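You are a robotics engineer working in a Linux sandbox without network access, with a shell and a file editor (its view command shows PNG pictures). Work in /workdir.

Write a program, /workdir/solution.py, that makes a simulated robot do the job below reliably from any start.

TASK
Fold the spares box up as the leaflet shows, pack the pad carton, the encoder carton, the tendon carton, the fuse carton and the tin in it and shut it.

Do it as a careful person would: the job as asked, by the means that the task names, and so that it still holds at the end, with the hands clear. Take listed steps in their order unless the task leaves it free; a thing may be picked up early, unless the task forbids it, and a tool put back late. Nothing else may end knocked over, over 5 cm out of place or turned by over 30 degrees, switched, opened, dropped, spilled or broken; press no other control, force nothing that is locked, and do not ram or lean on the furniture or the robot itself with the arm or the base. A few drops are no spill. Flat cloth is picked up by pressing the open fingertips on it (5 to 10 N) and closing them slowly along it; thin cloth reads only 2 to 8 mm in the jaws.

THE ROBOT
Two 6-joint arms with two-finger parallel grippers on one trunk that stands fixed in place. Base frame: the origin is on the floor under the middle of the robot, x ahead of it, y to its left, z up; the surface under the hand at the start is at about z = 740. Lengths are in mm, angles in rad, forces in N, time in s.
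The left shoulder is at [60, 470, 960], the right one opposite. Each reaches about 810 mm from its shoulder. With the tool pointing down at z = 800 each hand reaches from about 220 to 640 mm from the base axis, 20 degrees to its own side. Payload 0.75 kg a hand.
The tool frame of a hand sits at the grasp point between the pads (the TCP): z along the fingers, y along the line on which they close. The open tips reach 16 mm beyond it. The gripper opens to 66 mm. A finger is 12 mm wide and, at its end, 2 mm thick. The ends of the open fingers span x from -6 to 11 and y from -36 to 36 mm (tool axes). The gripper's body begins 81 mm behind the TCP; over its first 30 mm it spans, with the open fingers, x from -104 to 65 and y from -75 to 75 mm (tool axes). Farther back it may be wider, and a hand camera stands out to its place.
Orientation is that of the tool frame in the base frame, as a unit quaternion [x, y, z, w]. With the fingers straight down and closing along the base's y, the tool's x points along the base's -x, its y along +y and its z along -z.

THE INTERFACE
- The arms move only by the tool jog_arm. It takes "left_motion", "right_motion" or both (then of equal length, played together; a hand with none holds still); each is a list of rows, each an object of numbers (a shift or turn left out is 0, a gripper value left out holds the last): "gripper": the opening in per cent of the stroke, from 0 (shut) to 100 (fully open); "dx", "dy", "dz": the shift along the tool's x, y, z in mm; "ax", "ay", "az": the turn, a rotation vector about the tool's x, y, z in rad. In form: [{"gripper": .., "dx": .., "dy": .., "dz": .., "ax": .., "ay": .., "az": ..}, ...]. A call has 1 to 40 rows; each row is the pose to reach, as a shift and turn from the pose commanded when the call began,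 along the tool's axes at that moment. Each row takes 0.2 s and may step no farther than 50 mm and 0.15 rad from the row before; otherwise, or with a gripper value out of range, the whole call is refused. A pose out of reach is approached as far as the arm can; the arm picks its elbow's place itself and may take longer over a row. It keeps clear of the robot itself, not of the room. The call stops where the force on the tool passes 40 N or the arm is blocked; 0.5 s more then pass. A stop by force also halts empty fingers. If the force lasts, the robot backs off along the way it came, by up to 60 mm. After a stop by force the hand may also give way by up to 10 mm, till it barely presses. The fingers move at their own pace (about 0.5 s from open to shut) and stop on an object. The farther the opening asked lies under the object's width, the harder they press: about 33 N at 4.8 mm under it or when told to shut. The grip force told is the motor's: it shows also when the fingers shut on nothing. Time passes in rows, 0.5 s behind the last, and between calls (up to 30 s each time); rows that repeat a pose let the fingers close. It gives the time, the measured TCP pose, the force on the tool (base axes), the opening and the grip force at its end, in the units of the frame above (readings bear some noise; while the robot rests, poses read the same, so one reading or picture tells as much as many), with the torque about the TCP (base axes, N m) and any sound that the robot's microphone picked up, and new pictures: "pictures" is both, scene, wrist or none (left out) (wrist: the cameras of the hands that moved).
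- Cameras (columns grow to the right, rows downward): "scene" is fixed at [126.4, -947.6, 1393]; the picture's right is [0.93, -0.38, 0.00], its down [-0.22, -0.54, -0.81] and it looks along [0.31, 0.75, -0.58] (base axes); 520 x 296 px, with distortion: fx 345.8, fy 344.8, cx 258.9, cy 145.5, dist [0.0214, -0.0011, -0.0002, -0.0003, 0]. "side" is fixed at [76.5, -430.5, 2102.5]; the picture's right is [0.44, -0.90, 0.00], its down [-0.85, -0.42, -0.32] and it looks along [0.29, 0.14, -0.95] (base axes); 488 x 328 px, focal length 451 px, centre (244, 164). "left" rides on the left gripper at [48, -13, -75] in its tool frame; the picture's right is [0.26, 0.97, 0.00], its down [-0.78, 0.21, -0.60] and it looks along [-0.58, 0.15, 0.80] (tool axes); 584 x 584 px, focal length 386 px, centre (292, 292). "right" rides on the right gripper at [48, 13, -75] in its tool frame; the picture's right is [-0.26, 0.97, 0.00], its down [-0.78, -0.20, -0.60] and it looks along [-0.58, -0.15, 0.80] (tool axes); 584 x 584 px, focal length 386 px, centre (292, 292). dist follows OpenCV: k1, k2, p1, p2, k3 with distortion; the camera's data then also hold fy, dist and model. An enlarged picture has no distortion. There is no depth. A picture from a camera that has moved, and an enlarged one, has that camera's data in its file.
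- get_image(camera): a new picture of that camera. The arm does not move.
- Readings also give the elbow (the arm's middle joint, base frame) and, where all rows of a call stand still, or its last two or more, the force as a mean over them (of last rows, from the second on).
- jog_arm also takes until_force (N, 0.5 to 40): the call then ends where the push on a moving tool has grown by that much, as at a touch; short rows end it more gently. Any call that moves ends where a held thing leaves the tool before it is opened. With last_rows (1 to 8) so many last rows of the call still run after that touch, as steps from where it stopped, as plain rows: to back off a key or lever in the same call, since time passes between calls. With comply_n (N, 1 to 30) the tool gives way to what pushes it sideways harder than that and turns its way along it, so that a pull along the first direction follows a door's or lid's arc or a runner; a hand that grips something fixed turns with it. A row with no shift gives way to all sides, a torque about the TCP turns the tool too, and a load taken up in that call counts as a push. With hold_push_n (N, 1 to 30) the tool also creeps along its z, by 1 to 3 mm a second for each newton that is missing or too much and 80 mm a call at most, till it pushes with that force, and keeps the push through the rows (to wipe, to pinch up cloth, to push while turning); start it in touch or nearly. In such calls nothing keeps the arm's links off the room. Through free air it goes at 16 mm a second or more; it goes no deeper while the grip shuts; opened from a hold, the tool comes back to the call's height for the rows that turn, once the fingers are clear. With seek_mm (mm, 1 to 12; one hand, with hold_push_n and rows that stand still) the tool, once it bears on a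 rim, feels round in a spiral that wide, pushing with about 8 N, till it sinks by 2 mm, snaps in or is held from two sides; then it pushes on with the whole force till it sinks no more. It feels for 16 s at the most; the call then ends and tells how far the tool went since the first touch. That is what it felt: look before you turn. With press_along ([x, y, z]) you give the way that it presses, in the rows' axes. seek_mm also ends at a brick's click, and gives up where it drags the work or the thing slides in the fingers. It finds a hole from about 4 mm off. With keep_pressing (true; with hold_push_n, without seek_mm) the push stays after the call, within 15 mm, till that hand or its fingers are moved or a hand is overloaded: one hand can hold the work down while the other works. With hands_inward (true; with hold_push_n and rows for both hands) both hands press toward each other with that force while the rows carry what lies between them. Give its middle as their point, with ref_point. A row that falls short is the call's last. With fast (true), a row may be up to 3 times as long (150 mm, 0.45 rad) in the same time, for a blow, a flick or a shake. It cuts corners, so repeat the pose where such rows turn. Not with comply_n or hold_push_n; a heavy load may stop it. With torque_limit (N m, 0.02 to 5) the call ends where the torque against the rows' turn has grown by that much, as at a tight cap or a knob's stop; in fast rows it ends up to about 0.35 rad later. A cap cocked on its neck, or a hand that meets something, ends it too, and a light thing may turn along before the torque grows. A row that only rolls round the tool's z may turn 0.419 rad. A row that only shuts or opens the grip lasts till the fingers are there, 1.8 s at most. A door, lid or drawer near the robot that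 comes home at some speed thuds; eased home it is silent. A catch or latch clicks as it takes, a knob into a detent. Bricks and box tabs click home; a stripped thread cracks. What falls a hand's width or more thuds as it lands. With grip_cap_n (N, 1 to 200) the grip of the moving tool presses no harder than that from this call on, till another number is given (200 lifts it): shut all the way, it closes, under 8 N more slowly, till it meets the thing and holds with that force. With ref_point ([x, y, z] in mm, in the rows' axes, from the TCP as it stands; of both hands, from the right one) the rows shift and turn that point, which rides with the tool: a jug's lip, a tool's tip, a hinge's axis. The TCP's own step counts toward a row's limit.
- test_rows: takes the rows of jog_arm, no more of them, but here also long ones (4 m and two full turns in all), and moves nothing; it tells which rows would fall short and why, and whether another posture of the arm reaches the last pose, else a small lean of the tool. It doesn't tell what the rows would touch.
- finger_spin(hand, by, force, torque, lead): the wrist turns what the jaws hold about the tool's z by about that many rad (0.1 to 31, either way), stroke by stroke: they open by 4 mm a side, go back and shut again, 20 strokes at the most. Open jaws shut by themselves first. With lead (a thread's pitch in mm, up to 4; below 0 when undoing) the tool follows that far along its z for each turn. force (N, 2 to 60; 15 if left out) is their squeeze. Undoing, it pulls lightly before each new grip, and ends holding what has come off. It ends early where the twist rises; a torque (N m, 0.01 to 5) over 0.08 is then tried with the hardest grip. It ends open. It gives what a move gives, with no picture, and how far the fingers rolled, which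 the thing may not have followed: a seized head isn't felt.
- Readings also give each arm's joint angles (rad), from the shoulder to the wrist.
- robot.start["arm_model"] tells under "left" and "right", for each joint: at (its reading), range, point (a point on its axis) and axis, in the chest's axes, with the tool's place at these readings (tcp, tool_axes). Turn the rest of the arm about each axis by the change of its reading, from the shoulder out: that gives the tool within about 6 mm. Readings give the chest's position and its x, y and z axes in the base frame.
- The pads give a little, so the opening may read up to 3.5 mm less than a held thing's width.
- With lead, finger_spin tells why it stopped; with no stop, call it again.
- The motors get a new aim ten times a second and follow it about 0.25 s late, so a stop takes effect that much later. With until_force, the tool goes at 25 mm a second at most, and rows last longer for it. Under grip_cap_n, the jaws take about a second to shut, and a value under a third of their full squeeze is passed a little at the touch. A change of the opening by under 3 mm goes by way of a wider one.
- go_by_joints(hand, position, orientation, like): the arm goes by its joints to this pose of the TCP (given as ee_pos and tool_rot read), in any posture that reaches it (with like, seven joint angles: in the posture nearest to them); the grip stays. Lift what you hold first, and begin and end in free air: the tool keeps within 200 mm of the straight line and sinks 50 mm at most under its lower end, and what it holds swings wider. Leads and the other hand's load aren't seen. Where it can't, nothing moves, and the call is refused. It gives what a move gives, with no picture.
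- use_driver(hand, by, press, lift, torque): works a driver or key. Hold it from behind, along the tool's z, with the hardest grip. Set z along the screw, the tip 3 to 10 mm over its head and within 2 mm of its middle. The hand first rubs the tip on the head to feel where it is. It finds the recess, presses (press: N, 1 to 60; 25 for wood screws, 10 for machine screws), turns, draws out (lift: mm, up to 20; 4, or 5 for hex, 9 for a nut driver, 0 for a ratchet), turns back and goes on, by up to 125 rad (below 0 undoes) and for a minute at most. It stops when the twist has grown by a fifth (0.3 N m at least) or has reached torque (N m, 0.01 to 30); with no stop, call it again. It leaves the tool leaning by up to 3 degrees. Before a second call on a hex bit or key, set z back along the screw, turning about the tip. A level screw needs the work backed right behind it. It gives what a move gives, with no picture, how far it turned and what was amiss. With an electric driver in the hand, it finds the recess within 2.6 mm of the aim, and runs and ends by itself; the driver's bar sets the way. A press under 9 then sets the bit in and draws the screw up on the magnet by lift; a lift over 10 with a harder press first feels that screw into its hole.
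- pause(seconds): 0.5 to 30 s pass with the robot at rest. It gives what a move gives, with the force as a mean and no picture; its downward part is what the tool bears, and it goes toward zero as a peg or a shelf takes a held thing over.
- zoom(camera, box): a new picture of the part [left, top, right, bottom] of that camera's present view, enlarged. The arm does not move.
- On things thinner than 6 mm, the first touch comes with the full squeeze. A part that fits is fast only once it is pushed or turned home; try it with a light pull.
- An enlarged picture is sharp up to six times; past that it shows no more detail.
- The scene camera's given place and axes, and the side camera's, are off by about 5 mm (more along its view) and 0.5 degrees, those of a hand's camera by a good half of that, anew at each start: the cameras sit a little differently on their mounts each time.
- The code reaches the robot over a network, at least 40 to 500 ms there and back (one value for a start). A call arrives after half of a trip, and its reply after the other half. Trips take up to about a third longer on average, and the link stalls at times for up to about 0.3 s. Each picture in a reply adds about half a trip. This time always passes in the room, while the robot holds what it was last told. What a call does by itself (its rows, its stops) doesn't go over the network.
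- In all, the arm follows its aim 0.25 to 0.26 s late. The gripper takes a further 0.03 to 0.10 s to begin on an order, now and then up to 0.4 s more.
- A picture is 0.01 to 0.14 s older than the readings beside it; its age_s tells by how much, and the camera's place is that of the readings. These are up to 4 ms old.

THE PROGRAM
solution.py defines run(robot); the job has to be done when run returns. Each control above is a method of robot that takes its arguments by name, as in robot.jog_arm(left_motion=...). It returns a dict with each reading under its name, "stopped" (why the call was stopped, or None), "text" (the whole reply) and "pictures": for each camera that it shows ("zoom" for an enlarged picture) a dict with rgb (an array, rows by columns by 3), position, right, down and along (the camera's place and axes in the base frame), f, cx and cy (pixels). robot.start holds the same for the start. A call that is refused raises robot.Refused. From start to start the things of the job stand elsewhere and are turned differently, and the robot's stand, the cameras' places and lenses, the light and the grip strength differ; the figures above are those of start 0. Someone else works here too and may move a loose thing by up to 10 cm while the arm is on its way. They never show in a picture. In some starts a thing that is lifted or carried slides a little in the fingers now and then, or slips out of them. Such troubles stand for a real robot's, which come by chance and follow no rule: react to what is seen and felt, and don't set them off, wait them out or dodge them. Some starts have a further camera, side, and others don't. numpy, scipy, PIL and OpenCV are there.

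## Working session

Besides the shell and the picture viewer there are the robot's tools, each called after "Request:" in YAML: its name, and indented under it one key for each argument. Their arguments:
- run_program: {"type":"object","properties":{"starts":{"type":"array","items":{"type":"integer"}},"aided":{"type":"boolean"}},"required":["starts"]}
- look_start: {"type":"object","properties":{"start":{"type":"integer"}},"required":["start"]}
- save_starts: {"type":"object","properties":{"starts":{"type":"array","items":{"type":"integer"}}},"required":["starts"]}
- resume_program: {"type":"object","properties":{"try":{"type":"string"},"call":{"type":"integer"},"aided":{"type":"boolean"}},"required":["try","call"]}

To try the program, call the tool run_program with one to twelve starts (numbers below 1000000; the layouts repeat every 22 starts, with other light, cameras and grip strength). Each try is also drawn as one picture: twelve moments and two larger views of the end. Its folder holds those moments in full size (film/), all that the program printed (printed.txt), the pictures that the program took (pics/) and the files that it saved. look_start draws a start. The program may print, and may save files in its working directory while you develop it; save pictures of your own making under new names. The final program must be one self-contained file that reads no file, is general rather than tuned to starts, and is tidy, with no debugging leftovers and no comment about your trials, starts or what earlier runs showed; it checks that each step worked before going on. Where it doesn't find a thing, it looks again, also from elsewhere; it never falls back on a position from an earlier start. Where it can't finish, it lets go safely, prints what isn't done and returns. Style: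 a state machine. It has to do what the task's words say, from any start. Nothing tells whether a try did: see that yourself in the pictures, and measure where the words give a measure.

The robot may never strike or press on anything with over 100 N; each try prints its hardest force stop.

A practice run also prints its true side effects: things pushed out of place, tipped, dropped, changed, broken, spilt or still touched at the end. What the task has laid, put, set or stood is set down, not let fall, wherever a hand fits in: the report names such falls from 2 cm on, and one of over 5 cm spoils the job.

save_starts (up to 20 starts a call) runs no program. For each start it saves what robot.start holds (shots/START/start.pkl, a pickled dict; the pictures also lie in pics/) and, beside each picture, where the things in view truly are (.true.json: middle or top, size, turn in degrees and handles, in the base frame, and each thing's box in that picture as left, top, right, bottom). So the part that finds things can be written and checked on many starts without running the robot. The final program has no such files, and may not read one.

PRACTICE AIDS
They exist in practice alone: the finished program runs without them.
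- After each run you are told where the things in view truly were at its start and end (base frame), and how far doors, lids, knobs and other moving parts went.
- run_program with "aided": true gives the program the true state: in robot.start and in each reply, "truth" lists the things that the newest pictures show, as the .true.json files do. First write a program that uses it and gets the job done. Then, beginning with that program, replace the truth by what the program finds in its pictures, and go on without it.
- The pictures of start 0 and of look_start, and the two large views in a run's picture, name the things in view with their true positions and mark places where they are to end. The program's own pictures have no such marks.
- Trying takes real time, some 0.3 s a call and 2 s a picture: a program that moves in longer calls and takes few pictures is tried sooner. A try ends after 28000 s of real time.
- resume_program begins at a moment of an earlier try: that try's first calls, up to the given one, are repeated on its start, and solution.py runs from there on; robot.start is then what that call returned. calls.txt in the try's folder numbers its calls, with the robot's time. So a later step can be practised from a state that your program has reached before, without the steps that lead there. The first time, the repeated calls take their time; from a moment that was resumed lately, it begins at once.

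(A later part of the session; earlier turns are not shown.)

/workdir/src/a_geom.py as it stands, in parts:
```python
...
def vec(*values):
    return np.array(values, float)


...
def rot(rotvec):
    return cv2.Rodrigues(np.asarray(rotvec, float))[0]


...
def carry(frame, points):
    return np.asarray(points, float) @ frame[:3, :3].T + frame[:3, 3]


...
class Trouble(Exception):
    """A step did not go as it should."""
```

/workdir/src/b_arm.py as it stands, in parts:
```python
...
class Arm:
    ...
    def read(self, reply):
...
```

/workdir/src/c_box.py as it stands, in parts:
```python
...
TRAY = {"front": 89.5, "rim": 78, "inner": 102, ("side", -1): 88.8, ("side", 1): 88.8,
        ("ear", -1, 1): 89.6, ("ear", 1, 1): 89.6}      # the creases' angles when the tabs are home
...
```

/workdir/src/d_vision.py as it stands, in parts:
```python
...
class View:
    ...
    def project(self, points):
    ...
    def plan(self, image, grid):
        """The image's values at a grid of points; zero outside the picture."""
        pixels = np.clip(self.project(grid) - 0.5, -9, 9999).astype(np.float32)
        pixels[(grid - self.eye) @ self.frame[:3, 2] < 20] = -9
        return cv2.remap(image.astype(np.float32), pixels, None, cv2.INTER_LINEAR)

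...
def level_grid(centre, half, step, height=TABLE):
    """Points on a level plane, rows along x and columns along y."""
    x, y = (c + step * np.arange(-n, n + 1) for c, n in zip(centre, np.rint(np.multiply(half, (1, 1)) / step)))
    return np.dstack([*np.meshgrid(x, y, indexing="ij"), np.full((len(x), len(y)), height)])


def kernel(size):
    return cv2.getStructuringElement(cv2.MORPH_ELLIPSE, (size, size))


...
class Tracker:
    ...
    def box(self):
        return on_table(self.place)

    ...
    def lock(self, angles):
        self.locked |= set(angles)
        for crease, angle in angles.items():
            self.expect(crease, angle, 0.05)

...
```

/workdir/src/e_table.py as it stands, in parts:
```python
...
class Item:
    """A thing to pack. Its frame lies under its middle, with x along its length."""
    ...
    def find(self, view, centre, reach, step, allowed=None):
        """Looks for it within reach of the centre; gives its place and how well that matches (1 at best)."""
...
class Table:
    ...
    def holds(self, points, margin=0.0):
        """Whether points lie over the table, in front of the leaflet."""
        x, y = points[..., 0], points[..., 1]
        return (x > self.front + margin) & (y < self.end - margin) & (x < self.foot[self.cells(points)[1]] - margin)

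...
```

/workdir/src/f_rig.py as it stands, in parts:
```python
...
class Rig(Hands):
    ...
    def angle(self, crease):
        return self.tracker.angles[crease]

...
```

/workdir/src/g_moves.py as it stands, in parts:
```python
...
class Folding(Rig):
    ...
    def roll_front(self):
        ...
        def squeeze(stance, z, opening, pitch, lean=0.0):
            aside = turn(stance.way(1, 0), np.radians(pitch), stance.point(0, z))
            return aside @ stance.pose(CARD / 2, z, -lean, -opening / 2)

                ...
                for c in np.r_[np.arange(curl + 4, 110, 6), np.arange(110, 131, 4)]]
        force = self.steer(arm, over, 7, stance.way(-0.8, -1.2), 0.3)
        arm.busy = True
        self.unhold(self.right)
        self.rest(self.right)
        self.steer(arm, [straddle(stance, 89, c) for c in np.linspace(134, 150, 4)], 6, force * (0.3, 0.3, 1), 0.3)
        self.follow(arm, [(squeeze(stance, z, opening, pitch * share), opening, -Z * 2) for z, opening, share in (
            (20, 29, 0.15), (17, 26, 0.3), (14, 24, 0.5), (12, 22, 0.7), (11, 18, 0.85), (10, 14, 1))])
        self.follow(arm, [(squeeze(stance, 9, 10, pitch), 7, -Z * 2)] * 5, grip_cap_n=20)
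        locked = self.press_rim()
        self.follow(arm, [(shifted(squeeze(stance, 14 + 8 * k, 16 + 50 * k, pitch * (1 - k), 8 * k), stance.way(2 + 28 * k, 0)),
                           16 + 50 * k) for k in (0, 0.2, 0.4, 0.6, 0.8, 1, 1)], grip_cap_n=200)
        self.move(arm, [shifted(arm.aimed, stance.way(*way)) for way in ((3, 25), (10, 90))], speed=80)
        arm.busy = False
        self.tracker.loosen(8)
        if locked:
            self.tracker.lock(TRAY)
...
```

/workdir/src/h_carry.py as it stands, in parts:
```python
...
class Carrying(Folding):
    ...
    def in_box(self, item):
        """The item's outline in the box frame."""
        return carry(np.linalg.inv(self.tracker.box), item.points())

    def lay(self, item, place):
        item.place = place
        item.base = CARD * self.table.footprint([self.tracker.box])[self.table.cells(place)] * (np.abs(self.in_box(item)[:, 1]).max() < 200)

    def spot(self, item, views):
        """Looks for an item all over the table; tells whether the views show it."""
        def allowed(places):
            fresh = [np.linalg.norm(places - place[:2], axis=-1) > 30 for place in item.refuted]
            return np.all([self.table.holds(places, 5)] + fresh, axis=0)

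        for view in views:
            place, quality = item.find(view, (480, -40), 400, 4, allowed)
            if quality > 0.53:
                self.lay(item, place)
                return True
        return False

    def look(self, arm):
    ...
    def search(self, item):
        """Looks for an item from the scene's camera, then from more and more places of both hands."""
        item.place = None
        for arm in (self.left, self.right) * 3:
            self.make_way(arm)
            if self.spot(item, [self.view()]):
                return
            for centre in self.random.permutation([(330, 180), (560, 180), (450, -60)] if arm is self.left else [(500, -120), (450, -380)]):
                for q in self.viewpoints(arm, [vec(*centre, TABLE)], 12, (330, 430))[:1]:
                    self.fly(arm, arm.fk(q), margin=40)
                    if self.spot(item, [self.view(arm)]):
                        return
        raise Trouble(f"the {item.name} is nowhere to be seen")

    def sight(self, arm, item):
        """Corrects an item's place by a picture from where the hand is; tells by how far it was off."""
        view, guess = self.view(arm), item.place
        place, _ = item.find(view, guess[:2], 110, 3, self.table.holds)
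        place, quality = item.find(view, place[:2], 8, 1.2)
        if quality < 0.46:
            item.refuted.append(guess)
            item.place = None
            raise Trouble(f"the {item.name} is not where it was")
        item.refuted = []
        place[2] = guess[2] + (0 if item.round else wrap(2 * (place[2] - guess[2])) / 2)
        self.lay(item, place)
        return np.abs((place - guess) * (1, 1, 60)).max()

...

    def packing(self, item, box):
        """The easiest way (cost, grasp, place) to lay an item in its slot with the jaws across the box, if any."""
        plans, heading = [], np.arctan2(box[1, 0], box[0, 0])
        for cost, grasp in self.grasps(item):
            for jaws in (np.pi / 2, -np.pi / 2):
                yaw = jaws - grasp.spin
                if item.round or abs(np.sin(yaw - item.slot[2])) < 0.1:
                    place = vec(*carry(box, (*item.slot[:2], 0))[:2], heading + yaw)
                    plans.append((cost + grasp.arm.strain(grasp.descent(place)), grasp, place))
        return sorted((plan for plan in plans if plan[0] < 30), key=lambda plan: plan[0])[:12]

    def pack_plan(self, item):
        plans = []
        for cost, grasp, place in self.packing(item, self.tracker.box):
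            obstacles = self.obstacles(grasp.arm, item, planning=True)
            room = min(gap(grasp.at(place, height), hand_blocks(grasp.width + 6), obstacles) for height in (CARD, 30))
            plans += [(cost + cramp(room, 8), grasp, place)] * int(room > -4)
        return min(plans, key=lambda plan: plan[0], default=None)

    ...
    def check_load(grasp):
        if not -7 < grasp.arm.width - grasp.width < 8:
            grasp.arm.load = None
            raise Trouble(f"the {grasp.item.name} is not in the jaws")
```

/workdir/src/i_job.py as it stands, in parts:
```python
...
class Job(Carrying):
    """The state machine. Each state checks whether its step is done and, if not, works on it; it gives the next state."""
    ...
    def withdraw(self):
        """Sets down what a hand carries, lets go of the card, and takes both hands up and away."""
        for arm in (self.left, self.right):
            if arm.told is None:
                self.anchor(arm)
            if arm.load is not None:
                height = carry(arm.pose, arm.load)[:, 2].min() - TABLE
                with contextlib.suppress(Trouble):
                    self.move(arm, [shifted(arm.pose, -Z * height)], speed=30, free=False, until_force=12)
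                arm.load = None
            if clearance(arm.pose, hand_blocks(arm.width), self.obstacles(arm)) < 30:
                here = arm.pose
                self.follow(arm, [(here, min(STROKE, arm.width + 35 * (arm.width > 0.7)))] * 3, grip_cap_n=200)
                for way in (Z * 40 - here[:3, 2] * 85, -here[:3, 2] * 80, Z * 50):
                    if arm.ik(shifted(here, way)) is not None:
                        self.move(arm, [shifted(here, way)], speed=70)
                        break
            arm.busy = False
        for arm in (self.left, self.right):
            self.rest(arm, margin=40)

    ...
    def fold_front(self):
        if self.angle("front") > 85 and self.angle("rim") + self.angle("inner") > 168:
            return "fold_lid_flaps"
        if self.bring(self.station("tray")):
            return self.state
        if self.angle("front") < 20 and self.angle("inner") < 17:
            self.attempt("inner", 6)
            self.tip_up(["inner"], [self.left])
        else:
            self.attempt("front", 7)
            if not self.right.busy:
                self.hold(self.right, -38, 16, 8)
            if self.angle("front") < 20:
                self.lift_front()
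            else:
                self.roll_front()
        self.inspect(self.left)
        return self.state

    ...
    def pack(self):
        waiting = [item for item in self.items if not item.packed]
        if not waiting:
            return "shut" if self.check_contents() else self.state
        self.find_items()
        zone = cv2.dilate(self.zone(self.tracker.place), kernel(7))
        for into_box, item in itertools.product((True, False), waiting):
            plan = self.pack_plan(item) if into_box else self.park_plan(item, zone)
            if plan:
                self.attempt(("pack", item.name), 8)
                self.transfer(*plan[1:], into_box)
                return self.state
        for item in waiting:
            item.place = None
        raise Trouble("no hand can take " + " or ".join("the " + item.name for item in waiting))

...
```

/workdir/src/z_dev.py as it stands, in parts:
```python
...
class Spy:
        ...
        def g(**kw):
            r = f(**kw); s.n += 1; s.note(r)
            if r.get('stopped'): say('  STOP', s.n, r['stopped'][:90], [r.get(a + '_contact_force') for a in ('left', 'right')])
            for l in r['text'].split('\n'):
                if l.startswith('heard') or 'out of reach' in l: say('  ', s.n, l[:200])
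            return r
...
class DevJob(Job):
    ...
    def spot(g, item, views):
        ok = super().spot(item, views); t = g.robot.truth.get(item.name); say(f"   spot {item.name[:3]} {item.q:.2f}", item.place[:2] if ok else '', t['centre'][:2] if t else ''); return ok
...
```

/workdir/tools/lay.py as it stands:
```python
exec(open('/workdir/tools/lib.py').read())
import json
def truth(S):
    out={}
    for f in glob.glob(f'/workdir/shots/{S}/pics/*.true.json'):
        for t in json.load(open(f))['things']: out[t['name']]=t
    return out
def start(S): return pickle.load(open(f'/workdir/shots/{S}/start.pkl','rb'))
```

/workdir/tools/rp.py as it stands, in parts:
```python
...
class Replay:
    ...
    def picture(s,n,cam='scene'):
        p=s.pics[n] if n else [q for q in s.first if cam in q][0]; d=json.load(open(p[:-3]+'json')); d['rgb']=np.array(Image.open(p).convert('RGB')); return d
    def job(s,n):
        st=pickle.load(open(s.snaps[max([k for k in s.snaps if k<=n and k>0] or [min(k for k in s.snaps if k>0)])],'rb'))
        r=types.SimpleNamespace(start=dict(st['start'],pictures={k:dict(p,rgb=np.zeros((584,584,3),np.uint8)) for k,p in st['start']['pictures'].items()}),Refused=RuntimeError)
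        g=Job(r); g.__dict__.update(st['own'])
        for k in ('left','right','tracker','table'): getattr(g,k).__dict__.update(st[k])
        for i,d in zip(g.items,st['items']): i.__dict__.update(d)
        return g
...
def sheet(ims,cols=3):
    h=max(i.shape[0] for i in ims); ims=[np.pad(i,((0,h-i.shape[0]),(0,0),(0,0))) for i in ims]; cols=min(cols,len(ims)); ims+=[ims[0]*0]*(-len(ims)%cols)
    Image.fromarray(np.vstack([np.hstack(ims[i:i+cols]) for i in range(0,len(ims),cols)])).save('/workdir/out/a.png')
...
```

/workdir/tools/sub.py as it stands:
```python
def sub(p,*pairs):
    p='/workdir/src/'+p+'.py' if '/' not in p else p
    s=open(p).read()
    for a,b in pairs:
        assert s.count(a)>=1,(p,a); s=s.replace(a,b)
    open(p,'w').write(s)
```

```bash
cd /workdir && sed -n 1,165p src/d_vision.py; cat tools/spot.py; ls runs/082_start4/pics | awk -F_ '$1>=580 && $1<=650' | grep png | tr '\n' ' '
```

```text
# ---------------------------------------------------------------- pictures

class View:
    """A picture with its camera.

    Colours are logarithms, taken against the table's own: `red` is log(red / green), `yellow` is
    log(green / blue). Card is a little redder than the table; so is the table in the card's shade.
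    """

    def __init__(self, picture, arm=None):
        self.picture, self.arm = picture, arm
        self.camera = arm.name if arm else "scene"
        axes = Rotation.from_matrix(np.column_stack([picture[k] for k in ("right", "down", "along")]))
        self.given = self.frame = pose(picture["position"], axes.as_matrix())
        if arm:
            self.motors = arm.motors.copy()
            self.mount = np.linalg.inv(arm.fk(arm.motors)) @ self.given
        log = np.log(cv2.GaussianBlur(picture["rgb"].astype(np.float32), (0, 0), 0.8) + 4)
        self.tones = np.dstack([log[..., 0] - log[..., 1], log[..., 1] - log[..., 2], log.max(axis=2)])

    def tones_at(self, grid, wanted=True):
        """The colours at the wanted points of a grid, as far as they are in view and well lit."""
        tones = self.plan(self.tones, grid)
        return tones[wanted & (tones[..., 2] > np.log(70))]

    def balance(self, samples):
        """Takes the table's colour from samples that are, for a good part, of the table."""
        samples = samples[samples[:, 1] > np.percentile(samples[:, 1], 70) - 0.15]
        tone = np.median(samples[np.abs(samples[:, 0] - np.percentile(samples[:, 0], 20)) < 0.03], axis=0)
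        self.red, self.yellow, self.light = np.moveaxis(self.tones - tone, 2, 0)
        red, yellow, light = self.red, self.yellow, self.light
        self.ground = (red > -0.036) & (red < 0.25) & (np.abs(yellow - 0.135) < 0.225)
        self.card = self.ground * np.clip((red - np.maximum(0.047, 0.01 - 0.1 * light)) / 0.025, 0, 1)
        self.bare = (np.abs(red) < 0.036) & (yellow > -0.09) & (yellow < 0.2) & (light > -0.65)
        self.white = (red > -0.16) & (red < 0.01) & (yellow > -0.35) & (yellow < -0.12) & (light > -0.5)

    @property
    def eye(self):
        return self.frame[:3, 3]

    def project(self, points):
        p = self.picture
        local = (points - self.eye) @ self.frame[:3, :3]
        xy = local[..., :2] / np.maximum(local[..., 2:], 1.0)
        if "dist" in p:
            square = np.minimum((xy ** 2).sum(axis=-1, keepdims=True), 2.0)
            xy = xy * (1 + p["dist"][0] * square + p["dist"][1] * square ** 2)
        return xy * (p["f"], p.get("fy", p["f"])) + (p["cx"], p["cy"])

    def gradient(self, points, normals):
        """How far each point's image moves along its normal as the point moves in space."""
        at = self.project(points)
        return np.column_stack([((self.project(points + 0.1 * axis) - at) * normals).sum(axis=1) / 0.1
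                                for axis in np.eye(3)])

    @staticmethod
    def sample(image, pixels, outside=np.nan):
        return map_coordinates(image, [pixels[..., 1] - 0.5, pixels[..., 0] - 0.5], order=1, cval=outside)

    def plan(self, image, grid):
        """The image's values at a grid of points; zero outside the picture."""
        pixels = np.clip(self.project(grid) - 0.5, -9, 9999).astype(np.float32)
        pixels[(grid - self.eye) @ self.frame[:3, 2] < 20] = -9
        return cv2.remap(image.astype(np.float32), pixels, None, cv2.INTER_LINEAR)

    def shadow(self, solids, origin, size, step):
        """A mask of the grid cells on the table that convex solids hide from this camera."""
        mask = np.zeros(size, np.uint8)
        for points in solids:
            stretch = (self.eye[2] - origin[2]) / np.maximum(self.eye[2] - points[:, 2:], 25)
            cells = (self.eye + (points - self.eye) * stretch - origin)[:, 1::-1] / step
            cv2.fillConvexPoly(mask, cv2.convexHull(np.rint(cells * 8).astype(np.int32)), 1, shift=3)
        return mask

    def paint(self, polygons):
        """A mask of the pixels that the polygons cover."""
        mask = np.zeros(self.tones.shape[:2], np.uint8)
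        for polygon in polygons:
            depth = (polygon - self.eye) @ self.frame[:3, 2] - 15
            kept = []
            for a, b, da, db in zip(polygon, np.roll(polygon, -1, axis=0), depth, np.roll(depth, -1)):
                kept += [a] * int(da > 0) + [a + (b - a) * da / (da - db + 1e-9)] * int(da * db < 0)
            if len(kept) > 2:
                cv2.fillPoly(mask, [np.rint((self.project(np.array(kept)) - 0.5) * 8).astype(np.int32)], 1, shift=3)
        return mask

    def steps(self, pixels, normals, reach):
        """Along each normal, the offset (px) at which card gives way to what lies behind; nan if none."""
        offsets = np.arange(-reach - 4, reach + 4.01, 0.5)
        beside = normals[:, None, None, ::-1] * (-1, 1) * vec(-2, 0, 2)[:, None]
        grid = pixels[:, None, None] + normals[:, None, None] * offsets[:, None, None] + beside
        red = self.sample(self.red, grid).mean(axis=2)
        light = self.sample(self.light, grid, -9.0).min(axis=2)
        inner, outer = red[:, :-16], red[:, 16:]
        drop = red[:, 5:-11] - red[:, 11:-5]
        offsets = offsets[8:-8]
        fits = ((inner - outer > 0.035) & (inner > 0.04) & (inner < 0.22) & (outer > -0.18) & (outer < 0.08)
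                & (light[:, :-16] > -1.5) & (light[:, 16:] > np.where(outer > 0.005, -1.5, -0.85)))
        score = np.where(fits, np.minimum(drop, 0.1 + 0.1 * drop), 0) * np.exp(-0.25 * (offsets / reach) ** 2)
        rows, best = np.arange(len(pixels)), np.clip(np.nan_to_num(score).argmax(axis=1), 1, len(offsets) - 2)
        before, peak, after = (drop[rows, best + k] for k in (-1, 0, 1))
        fine = np.clip(0.25 * (before - after) / np.minimum(before - 2 * peak + after, -1e-6), -0.5, 0.5)
        return np.where(score[rows, best] > 0.02, offsets[best] + fine, np.nan)


def level_grid(centre, half, step, height=TABLE):
    """Points on a level plane, rows along x and columns along y."""
    x, y = (c + step * np.arange(-n, n + 1) for c, n in zip(centre, np.rint(np.multiply(half, (1, 1)) / step)))
    return np.dstack([*np.meshgrid(x, y, indexing="ij"), np.full((len(x), len(y)), height)])


def kernel(size):
    return cv2.getStructuringElement(cv2.MORPH_ELLIPSE, (size, size))


class Matcher:
    """Slides a shape over the table and sums, in each view, the evidence that it covers."""

    def __init__(self, evidence, centre, radius, reach, step, height=TABLE):
        """`evidence` pairs views with images that are 1 on the thing and -1 on what it would hide."""
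        self.step, self.count = step, int(np.ceil(reach / step))
        cells = int(np.ceil(radius / step))
        grid = level_grid(centre, (cells + self.count) * step, step, height)
        self.origin, self.size = grid[self.count, self.count], (2 * cells + 1,) * 2
        self.places = level_grid(centre, self.count * step, step)[..., :2]
        self.maps = [(view, view.plan(image, grid)) for view, image in evidence]

    def scores(self, solids, rim=0):
        """For each place, the area (mm²) that speaks for the solids.

        With a rim of some cells, it is how well they stand out from that rim instead: 1 at best.
        """
        total = np.zeros(self.places.shape[:2])
        for view, evidence in self.maps:
            mask = view.shadow(solids, self.origin, self.size, self.step)
            wider = cv2.dilate(mask, kernel(2 * rim + 1))
            column, row, columns, rows = cv2.boundingRect(wider)
            if rows:
                weights = (mask / mask.sum() - (wider - mask) / (wider - mask).sum()) / 2 if rim else mask * float(self.step) ** 2
                window = evidence[row:row + rows + 2 * self.count, column:column + columns + 2 * self.count]
                template = weights[row:row + rows, column:column + columns].astype(np.float32)
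                total += cv2.matchTemplate(window, template, cv2.TM_CCORR)
        return total

    def best(self, scores):
        return scores.max(), self.places[np.unravel_index(scores.argmax(), scores.shape)]


# ---------------------------------------------------------------- tracking the box

SHAKE = vec(0.3, 0.3, 0.3, 0.001, 0.001, 0.001)        # by how much a single picture's camera may be off


class Tracker:
    """A Kalman filter on the box's place and creases, the joints' zeros and the cameras' mounts."""

    PLACE = slice(0, 3)
    ANGLES = slice(3, 17)
    BOX = slice(0, 17)
    ZERO = {"left": slice(17, 23), "right": slice(23, 29)}
    MOUNT = {"left": slice(29, 35), "right": slice(35, 41), "scene": slice(41, 47)}
    RIG = slice(17, 47)
    SHAKE = slice(47, 53)

    def __init__(self):
# spot.py RUN START : replays the first spotting of the items
import sys; _a=sys.argv[1:]; sys.argv=sys.argv[:1]
exec(open('/workdir/tools/rp.py').read().split("if __name__")[0])
def truth(S):
    out={}
    for f in glob.glob(f'/workdir/shots/{S%22}/pics/*.true.json'):
        for t in json.load(open(f))['things']: out[t['name']]=t
    return out
def calib(run,S):
    R=Replay(run,S); n=min(k for k in R.snaps if k>0); g=R.job(n); vs=[]
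    for e in R.log:
        if e['n']<=n:
            for cam,k,m in e['views']:
                arm=None if cam=='scene' else getattr(g,cam)
                if arm: arm.motors=m
                vs.append(g.view(arm,R.picture(k,cam)))
    return R,g,vs
if __name__=='__main__' and _a:
  for run,S in zip(_a[::2],map(int,_a[1::2])):
    R,g,vs=calib(run,S); T=truth(S); print('==',run,S,len(vs),'front',g.table.front,'end',g.table.end)
    for it in g.items:
        it.place=None; ok=g.spot(it,vs); t=T[it.name]
        tp=vec(*t['centre'][:2],np.radians(t['yaw']))
        print('  ',it.name,ok,it.place[:2] if ok else '',tp[:2],'shares true',np.array([it.share(v,it.colour(v),tp) for v in vs]), np.array([it.share(v,it.colour(v),it.place) for v in vs]) if ok and np.linalg.norm((it.place-tp)[:2])>15 else '')
    ims=[]
    for v in vs:
        a=v.picture['rgb'].copy(); a[v.white]=a[v.white]*.5+(120,0,120); ims.append(cv2.resize(a,(320,int(320*a.shape[0]/a.shape[1])),interpolation=cv2.INTER_AREA))
    sheet(ims,5)
584_right.png 586_right.png 592_right.png 594_right.png 603_right.png 605_right.png 616_right.png 619_left.png 623_right.png 635_right.png 639_left.png 642_left.png 644_scene.png 646_right.png 649_left.png 
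```

```bash
cd /workdir && cat tools/rp.py; ls runs/082_start4/pics/*.png | wc -l; grep -c get_image runs/082_start4/calls.txt; ls runs/082_start4/pics | grep png | head -30 | tr '\n' ' '; ls runs | tail -40 | tr '\n' ' '
```

```text
# replay helpers: R=Replay('069',14); R.look(364) -> (job, views, entry);  python3 tools/rp.py RUN START CALL... draws out/a.png
import sys,glob,json,pickle,types,os
os.environ['OMP_NUM_THREADS']=os.environ['OPENBLAS_NUM_THREADS']='1'
from PIL import Image
for _f in sorted(glob.glob('/workdir/src/[a-y]_*.py')): exec(compile(open(_f).read(),_f,'exec'))
np.set_printoptions(suppress=True,linewidth=220,precision=1)
def short(c): return c if isinstance(c,str) else c[0][0]+''.join('+' if k>0 else '-' for k in c[1:])
class Replay:
    def __init__(s,run,start):
        s.dir=glob.glob(f'/workdir/runs/{run}*_start{start}')[0]; s.log=pickle.load(open(s.dir+'/log.pkl','rb'))
        calls=[int(l.split()[0]) for l in open(s.dir+'/calls.txt') if 'get_image' in l]
        pics=sorted(glob.glob(s.dir+'/pics/*.png'),key=lambda p:int(os.path.basename(p).split('_')[0]))
        s.first=[p for p in pics if os.path.basename(p).startswith('000_')]; pics=[p for p in pics if p not in s.first]
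        s.pics=dict(zip(calls[::-1],pics[::-1])); s.snaps={int(os.path.basename(p).split('_')[1]):p for p in glob.glob(s.dir+'/snap_*.pkl')}
    def picture(s,n,cam='scene'):
        p=s.pics[n] if n else [q for q in s.first if cam in q][0]; d=json.load(open(p[:-3]+'json')); d['rgb']=np.array(Image.open(p).convert('RGB')); return d
    def job(s,n):
        st=pickle.load(open(s.snaps[max([k for k in s.snaps if k<=n and k>0] or [min(k for k in s.snaps if k>0)])],'rb'))
        r=types.SimpleNamespace(start=dict(st['start'],pictures={k:dict(p,rgb=np.zeros((584,584,3),np.uint8)) for k,p in st['start']['pictures'].items()}),Refused=RuntimeError)
        g=Job(r); g.__dict__.update(st['own'])
        for k in ('left','right','tracker','table'): getattr(g,k).__dict__.update(st[k])
        for i,d in zip(g.items,st['items']): i.__dict__.update(d)
        return g
    def look(s,n):
        e=[e for e in s.log if e['n']==n][0]; g=s.job(n); g.tracker.x,g.tracker.cov=e['before'][0].copy(),e['before'][1].astype(float); vs=[]
        for cam,k,m in e['views']:
            arm=None if cam=='scene' else getattr(g,cam)
            if arm: arm.motors=m
            vs.append(g.view(arm,s.picture(k,cam)))
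        return g,vs,e
def draw(g,v,size=584):
    im=v.picture['rgb'].copy(); g.tracker.aim(v); a=im.copy()
    a[v.card>.5]=a[v.card>.5]*.5+(120,0,0); a[v.bare]=a[v.bare]*.6+(0,70,0)
    for p in g.tracker.solids():
        if ((p-v.eye)@v.frame[:3,2]>15).all(): cv2.polylines(a,[np.rint((v.project(p)-.5)*8).astype(np.int32)],True,(0,255,255),1,cv2.LINE_AA,3)
    return cv2.resize(a,(size,int(size*a.shape[0]/a.shape[1])),interpolation=cv2.INTER_AREA)
def errs(g,e):
    A=g.tracker.angles; S=dict(zip(CREASES,np.degrees(g.tracker.spread[3:17])))
    return f"err {(g.tracker.place-e['box'])*(1,1,57.3) if e['box'] is not None else ''} "+' '.join(f"{short(c)}={A[c]:.0f}~{S[c]:.1f}({t:.0f})" for c,t in e['truth'].items() if abs(A[c]-t)>1.5)
def sheet(ims,cols=3):
    h=max(i.shape[0] for i in ims); ims=[np.pad(i,((0,h-i.shape[0]),(0,0),(0,0))) for i in ims]; cols=min(cols,len(ims)); ims+=[ims[0]*0]*(-len(ims)%cols)
    Image.fromarray(np.vstack([np.hstack(ims[i:i+cols]) for i in range(0,len(ims),cols)])).save('/workdir/out/a.png')
if __name__=='__main__':
    R=Replay(sys.argv[1],sys.argv[2]); ims=[]
    for n in map(int,sys.argv[3:]):
        g,vs,e=R.look(n); ok=g.fit(vs,e['search']); print(n,ok,[g.tracker.mismatch(v) for v in vs],errs(g,e)); ims+=[draw(g,v,480) for v in vs]
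    sheet(ims)
232
228
000_left.png 000_right.png 000_scene.png 000_side.png 006_scene.png 009_right.png 012_right.png 015_right.png 017_right.png 021_right.png 023_right.png 027_left.png 030_left.png 033_left.png 035_left.png 039_left.png 042_left.png 046_left.png 052_left.png 067_right.png 082_right.png 084_right.png 099_right.png 102_right.png 112_right.png 115_right.png 126_right.png 129_right.png 142_right.png 146_left.png 059_start14 060_start14 061_start14 062_start14 063_start14 064_start14 065_start0 065_start14 065_start4 066_start14 067_start0 067_start14 067_start2 067_start4 068_start14 068_start17 068_start2 069_start14 070_start14 071_start14 072_start14 073_start14 074_start14 075_start14 076_start14 077_start14 078_start14 079_start14 080_start14 081_start14 082_start0 082_start1 082_start17 082_start2 082_start3 082_start4 082_start5 082_start7 083_start2 084_start2 
```

```bash
cd /workdir && python3 - <<'E'
exec(open('/workdir/tools/sub.py').read())
sub('h_carry',('''        def allowed(places):
            fresh = [np.linalg.norm(places - place[:2], axis=-1) > 30 for place in item.refuted]
            return np.all([self.table.holds(places, 5)] + fresh, axis=0)

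        for view in views:
            place, quality = item.find(view, (480, -40), 400, 4, allowed)
            if quality > 0.53:
                self.lay(item, place)
                return True
        return False
''','''        grid = self.table.GRID + Z * item.size[2] / 2

        def beyond(place, distance):
            return np.linalg.norm(grid[..., :2] - place[:2], axis=-1) > distance

        allowed = np.all([self.table.holds(grid)] + [beyond(place, 35) for place in item.refuted], axis=0)
        for view in views:
            colour = view.plan(item.colour(view), grid)
            likely = (cv2.blur(colour, (7, 7)) - cv2.blur(colour, (21, 21))) * allowed
            found = [(None, 0)]
            while len(found) < 5 and likely.max() > 0.2:
                centre = grid[np.unravel_index(likely.argmax(), likely.shape)]
                found.append(item.find(view, centre[:2], 24, 3))
                likely *= beyond(centre, 45)
            place, quality = max(found, key=lambda entry: entry[1])
            if quality > 0.53:
                self.lay(item, place)
                return True
        return False
'''),
('''        raise Trouble(f"the {item.name} is nowhere to be seen")''','''        item.refuted = []
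        raise Trouble(f"the {item.name} is nowhere to be seen")'''),
('[(330, 180), (560, 180), (450, -60)]','[(350, 250), (560, 200), (450, -60)]'))
sub('i_job',('''        if self.angle("front") > 85 and self.angle("rim") + self.angle("inner") > 168:
''','''        if self.angle("front") > 85 and self.angle("rim") + self.angle("inner") > 168:
            self.tracker.lock(TRAY)
'''))
sub('g_moves',('''(squeeze(stance, 9, 10, pitch), 7, -Z * 2)] * 5''','''(squeeze(stance, 9, 10, pitch), 7, -Z)] * 5'''))
E
cat > tools/spot2.py <<'E'
# spot2.py RUN:START[:from:to]... : spots every item in every logged picture; compares with the snapshot's knowledge
import sys; _a=sys.argv[1:]; sys.argv=sys.argv[:1]
exec(open('/workdir/tools/rp.py').read().split("if __name__")[0])
def truth(S):
    out={}
    for f in glob.glob(f'/workdir/shots/{S%22}/pics/*.true.json'):
        for t in json.load(open(f))['things']: out[t['name']]=t
    return out
for a in _a:
    run,S=a.split(':'); S=int(S); R=Replay(run,S); n=min(k for k in R.snaps if k>0); g=R.job(n); vs=[]; T=truth(S)
    for e in R.log:
        if e['n']<=n:
            for cam,k,m in e['views']:
                arm=None if cam=='scene' else getattr(g,cam)
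                if arm: arm.motors=m
                vs.append(g.view(arm,R.picture(k,cam)))
    print('==',a,len(vs))
    for it in g.items:
        o=[]
        for v in vs:
            it.place=None; it.base=0; qs=[]; f=Item.find
            def ff(s,*a,**k):
                r=f(s,*a,**k); qs.append(r); return r
            Item.find=ff; ok=g.spot(it,[v]); Item.find=f
            tp=np.array(T[it.name]['centre'][:2]); good=[q for p,q in qs if np.linalg.norm(p[:2]-tp)<25]; bad=[q for p,q in qs if np.linalg.norm(p[:2]-tp)>=25]
            o.append((f'{max(good):.2f}'[1:] if good else '-')+(f'!{max(bad):.2f}' if bad and max(bad)>.35 else ''))
        print('  ',it.name[:3],*o)
E
python3 tools/spot2.py 082:0 082:1 082:2 082:3 082:4 082:5 082:7 082:17 069:14
python3 - <<'E'
import sys; sys.argv=['x']
exec(open('/workdir/tools/rp.py').read().split("if __name__")[0])
R=Replay('082',4); g=R.job(596); it=g.items[0]
for n in sorted(R.pics):
    if 596<n<650 and 'scene' in R.pics[n]:
        v=g.view(None,R.picture(n)); print(n,g.spot(it,[v]),it.place, it.find(v,(423,365),24,3))
E
```

```text
== 082:0 14
   pad .85 .48 - - - - .87 .56 - - - - - -
   enc .67 .52 - - - - .88 .87 .78 - - - - -
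   ten .68 .27 - - - - .28 - .31 - - - - -
   fus .79 .78 - - - - - - - - - - - .27
   tin .75!0.41 .32!0.40 -!0.43 - - - .87!0.38 .82!0.36 .88!0.38 -!0.46 - .56!0.54 - -!0.50
== 082:1 14
   pad .80 - - - - .90 - .46 .70 .57 - .88 - .46
   enc .58 .57 -!0.55 - - .28 - - - - - .82 - -
   ten .63 .61 - - - - - - - - - .87 - -
   fus .77 - - - - .80 - - - .67 .83 .32 .28 -
   tin .73 .72 - - -!0.36 -!0.37 -!0.36 - -!0.38 -!0.40 - -!0.58 -!0.42 -!0.35
== 082:2 14
   pad .83 .82 - - - .88 - .55 .35 .38 .56 - - .39
   enc .65 .64 -!0.50 - - .45 - - - .27 - - -!0.74 -
   ten .61 .60 - - - .11 - - - - - - - -
   fus .76 .75 - - - - - - - .76 - - - -
   tin .76!0.41 .75!0.40 - -!0.52 -!0.42 .82!0.42 -!0.40 - -!0.39 -!0.48 - -!0.47 -!0.58 -
== 082:3 14
   pad .37 - - - .91 - - .60 .90 .89 .89 .24 .88 -
   enc .67 - - - .72 - -!0.55 - - - - - .68 -!0.75
   ten .69 .59 .79 - - - - .87 .56 .88 .47 - .88 -
   fus .80 .79 .82 - .36 - - .41 .18 .73 - - .27 -
   tin -!0.48 -!0.48 .27!0.46 - .87 - -!0.45 -!0.39 -!0.38 .84 - - - -!0.45
== 082:4 14
   pad .76 .88 - - - - - - .50 - .74 - - .84
   enc .43 .70 - - - -!0.76 - - - - .88 - - -
   ten .70 .70 - - - - .89 - .67 .44 .84 .82 - -
   fus .81 .80 - - - - .28 - - .86 - - - -
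   tin .76!0.44 .77!0.43 -!0.44 -!0.38 - -!0.49 -!0.41 -!0.40 -!0.41 .87!0.42 - .31!0.37 -!0.37 -
== 082:5 14
   pad - .80 - - - - - - - - - - - -
   enc .77 .36 .70!0.43 .77!0.49 - - - .71 - - - - - -
   ten .32 .76 .69!0.50 .71!0.47 - - - .70 - - - - - -
   fus .54 .80 .85 .83 - - .65 .85 .55 - - - - -
   tin .89!0.42 .89!0.45 -!0.45 - -!0.36 .71 -!0.46 -!0.55 .89!0.36 .89!0.37 .55 - - .97
== 082:7 14
   pad .86 .86 - - - - - .68 - - .35 - - -
   enc .77 .76 - - - - - - - - - - - -!0.78
   ten .74 .73 - .44 - .85 - .87 - - .62 .82 - -
   fus .80 .79 - - - - - .87 - - - - - -
   tin .85 .85!0.41 - -!0.40 -!0.41 -!0.42 -!0.39 .86!0.41 .81!0.39 -!0.46 .63 -!0.37 - -
== 082:17 14
   pad .84 - - - - .89 - .33 .45 .17 .27 .34 - .20
   enc .61 - .77!0.48 - - .40 - .67 .35 .49 - - - -
   ten .57 - .54!0.53 - - .40 - .58 - - - - - -
   fus .79 - .85 - - - - .88 - .69 - .35 - .37
   tin .74!0.45 -!0.44 .30!0.49 - -!0.37 -!0.41 -!0.43 .80!0.42 -!0.39 -!0.38 -!0.42 -!0.36 -!0.38 .32!0.38
== 069:14 0
   pad
   enc
   ten
   fus
   tin
598 True [421.  371.    0.1] (array([420. , 371. ,   3.1]), np.float64(0.679900586605072))
606 True [419.  371.    3.1] (array([420. , 371. ,   3.1]), np.float64(0.6784931421279907))
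612 True [421.  371.    0.1] (array([420. , 371. ,   3.1]), np.float64(0.6794428825378418))
620 True [421.  371.    0.1] (array([420. , 371. ,   3.1]), np.float64(0.6817761063575745))
626 True [421.  371.    0.1] (array([420. , 371. ,   3.1]), np.float64(0.6817761063575745))
634 True [421.  371.    0.1] (array([420. , 371. ,   3.1]), np.float64(0.6794792413711548))
640 True [421.  371.    0.1] (array([420. , 371. ,   3.1]), np.float64(0.6794792413711548))
```

```bash
cd /workdir && cat > /tmp/fp.py <<'E'
import sys; sys.argv=['x']
exec(open('/workdir/tools/rp.py').read().split("if __name__")[0])
ims=[]
for S,vi,ii in ((2,12,1),(3,13,1),(4,5,1),(7,13,1),(1,2,1),(3,6,1),(1,11,4),(2,12,4),(5,7,4),(0,11,4),(17,2,2),(2,3,4)):
    R=Replay('082',S); n=min(k for k in R.snaps if k>0); g=R.job(n); vs=[]
    for e in R.log:
        if e['n']<=n:
            for cam,k,m in e['views']:
                arm=None if cam=='scene' else getattr(g,cam)
                if arm: arm.motors=m
                vs.append(g.view(arm,R.picture(k,cam)))
    v=vs[vi]; it=g.items[ii]; qs=[]; f=Item.find
    def ff(s,*a,**k):
        r=f(s,*a,**k); qs.append(r); return r
    Item.find=ff; g.spot(it,[v]); Item.find=f
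    a=v.picture['rgb'].copy()
    for p,q in qs:
        if q>.45:
            c=v.project(vec(*p[:2],750)); cv2.circle(a,tuple(int(x) for x in c),30,(255,0,255),2); cv2.putText(a,f'{it.name[:3]} {q:.2f} {p[0]:.0f},{p[1]:.0f}',(10,30+int(q*100)%5*25),0,.9,(255,0,255),2)
    ims.append(cv2.resize(a,(350,350),interpolation=cv2.INTER_AREA))
sheet(ims,4)
E
python3 /tmp/fp.py
```

```text
(no output)
```

View /workdir/out/a.png

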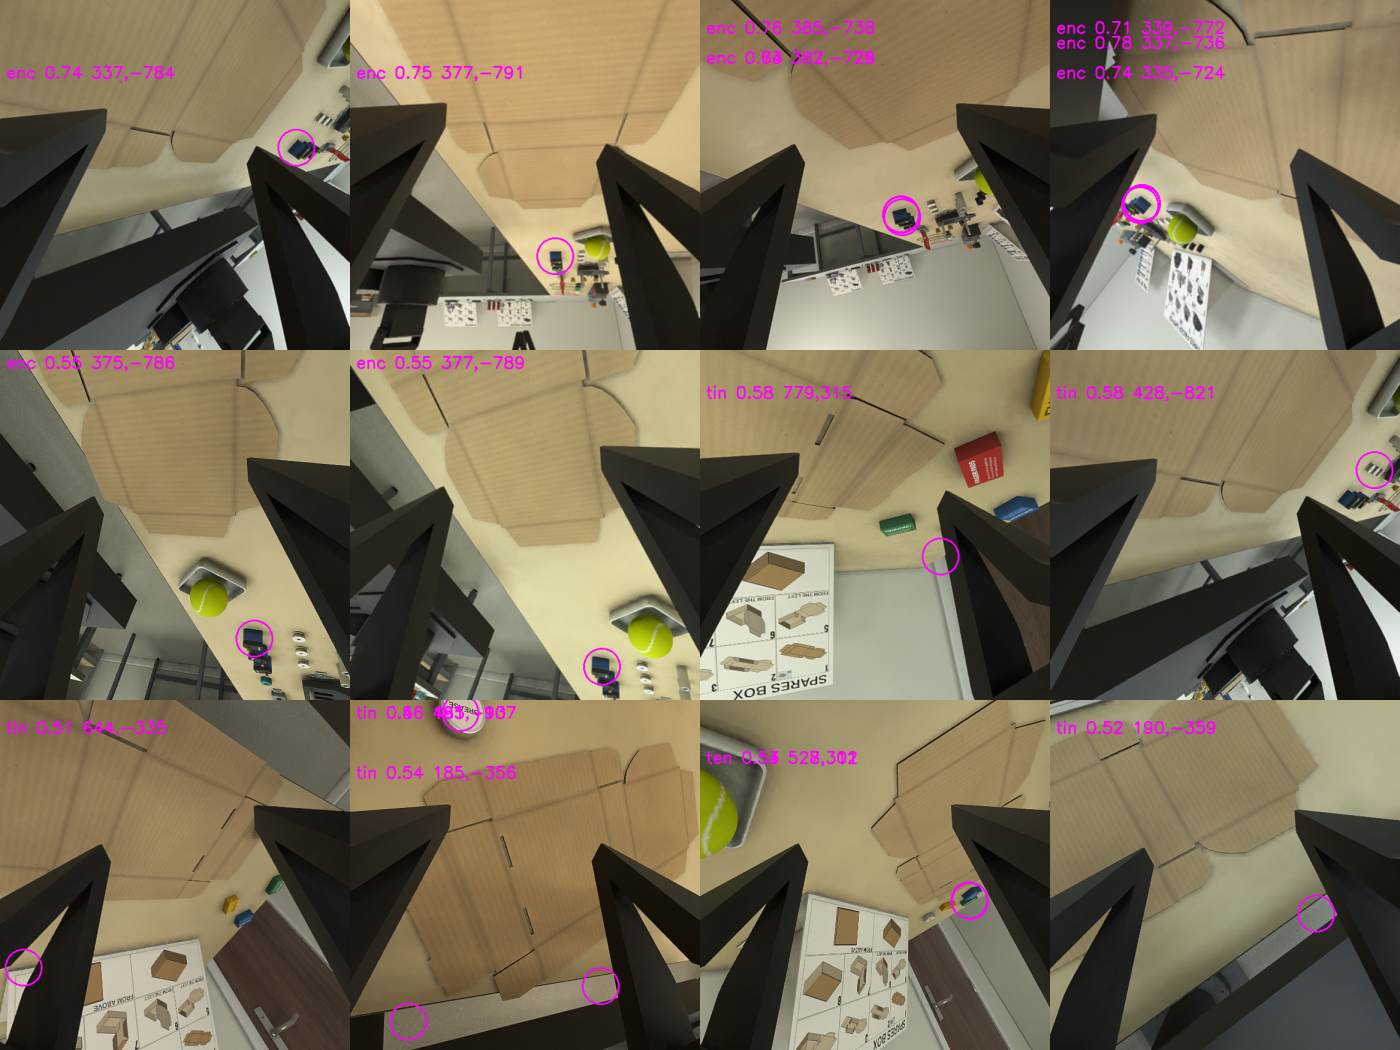

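```bash
cd /workdir && python3 - <<'E'
exec(open('/workdir/tools/sub.py').read())
sub('h_carry',('''        allowed = np.all([self.table.holds(grid)] + [beyond(place, 35) for place in item.refuted], axis=0)
        for view in views:
            colour = view.plan(item.colour(view), grid)
            likely = (cv2.blur(colour, (7, 7)) - cv2.blur(colour, (21, 21))) * allowed
            found = [(None, 0)]
            while len(found) < 5 and likely.max() > 0.2:
                centre = grid[np.unravel_index(likely.argmax(), likely.shape)]
                found.append(item.find(view, centre[:2], 24, 3))
                likely *= beyond(centre, 45)
            place, quality = max(found, key=lambda entry: entry[1])
            if quality > 0.53:
                self.lay(item, place)
                return True
        return False
''','''        def in_reach(places):
            return self.table.holds(places, 5) & (places[..., 0] < 720) & (places[..., 1] > -460)

        allowed = np.all([in_reach(grid)] + [beyond(place, 35) for place in item.refuted], axis=0)
        found = [(None, 0)]
        for view in views:
            colour = view.plan(item.colour(view), grid)
            likely = (cv2.blur(colour, (7, 7)) - cv2.blur(colour, (21, 21))) * allowed
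            for _ in range(4):
                if likely.max() > 0.2:
                    centre = grid[np.unravel_index(likely.argmax(), likely.shape)]
                    found.append(item.find(view, centre[:2], 24, 3, in_reach))
                    likely *= beyond(centre, 45)
        place, quality = max(found, key=lambda entry: entry[1])
        if quality > 0.53:
            self.lay(item, place)
        return quality > 0.53
'''))
E
python3 tools/spot2.py 082:0 082:1 082:2 082:3 082:4 082:5 082:7 082:17 | grep -E "!0.[5-9]"
```

```text
   ten .32 .76 .70!0.56 .71!0.47 - - - .70 - - - - - -
   tin .89!0.35 .89!0.40 -!0.44 - - .71 .30!0.46 -!0.54 .89!0.39 .89!0.38 .55 - - .97
   ten .57 - .54!0.53 - - .40 - .58 - - - - - -
```

```bash
cd /workdir && python3 - <<'E'
exec(open('/workdir/tools/sub.py').read())
sub('h_carry',('''    def packing(self, item, box):
''','''    def slot(self, item):
        """The item's place (x, y) in the box: its own, or the nearest free one if another thing has got there."""
        half = np.abs(rot(Z * item.slot[2]) @ item.size)[:2] / 2
        places = level_grid(item.slot[:2], 100, 4).reshape(-1, 3)[:, :2]
        places = places[np.all(np.abs(places) <= np.maximum((54, 70) - half, np.abs(item.slot[:2])), axis=1)]
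        cost = np.linalg.norm(places - item.slot[:2], axis=1)
        for outline in [self.in_box(each)[:, :2] for each in self.items if each.packed]:
            overlap = np.minimum(places + half, outline.max(axis=0)) - np.maximum(places - half, outline.min(axis=0))
            cost += np.maximum(overlap + 1, 0).prod(axis=1)
        return places[cost.argmin()]

    def packing(self, item, box):
'''),
('''        plans, heading = [], np.arctan2(box[1, 0], box[0, 0])
''','''        plans, heading, slot = [], np.arctan2(box[1, 0], box[0, 0]), carry(box, (*self.slot(item), 0))
'''),
('vec(*carry(box, (*item.slot[:2], 0))[:2], heading + yaw)','vec(*slot[:2], heading + yaw)'),
('''        if not -7 < grasp.arm.width - grasp.width < 8:
''','''        if np.abs(grasp.item.size - grasp.arm.width).min() > 7:
'''))
sub('i_job',('''            if arm.load is not None:
                height''','''            if arm.load is not None and arm.width > 8:
                height'''),
('''until_force=12)
                arm.load = None
''','''until_force=12)
            arm.load = None
'''),
('''        zone = cv2.dilate(self.zone(self.tracker.place), kernel(7))
        for into_box, item in itertools.product((True, False), waiting):
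''','''        fallen = [item for item in waiting if np.abs(self.in_box(item)[:, :2].mean(axis=0)).max() < 70]
        for item in fallen:
            if self.tries["pack", item.name] > 3 or not self.pack_plan(item):
                item.packed = True
                return self.state
        zone = cv2.dilate(self.zone(self.tracker.place), kernel(7))
        for into_box, item in itertools.product((True, False), fallen or waiting):
'''))
E
cat > ex/all.py <<'E'
STOP_AT = lambda g: sum(g.tries[s] for s in Job.STEPS) > 6 or g.robot.t > 2000
E
cat tools/dryall.sh; export OMP_NUM_THREADS=1 OPENBLAS_NUM_THREADS=1; ./b ex/all.py; time python3 tools/dry.py 6 | tail -5
```

```text
#!/bin/bash
cd /workdir; export OMP_NUM_THREADS=1 OPENBLAS_NUM_THREADS=1
(python3 tools/dry.py 0 1 2 3 4 5 6 7 8 9 10 > out/d1.txt &  python3 tools/dry.py 11 12 13 14 15 16 17 18 19 20 21 > out/d2.txt; wait); cat out/d1.txt out/d2.txt | cut -c1-260 | uniq | grep -v "^Not done" | sed 's/The box is folded, packed and shut./OK/' | paste -sd' ' | sed 's/== /\n/g'
2374 lines
== 6 The box is folded, packed and shut.
   t=985 cpu=18 moves=9 roll_front l ('front', 20, 0) 20 strain 3.4 room 4
real	0m19.135s
user	0m18.909s
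sys	0m0.090s
```

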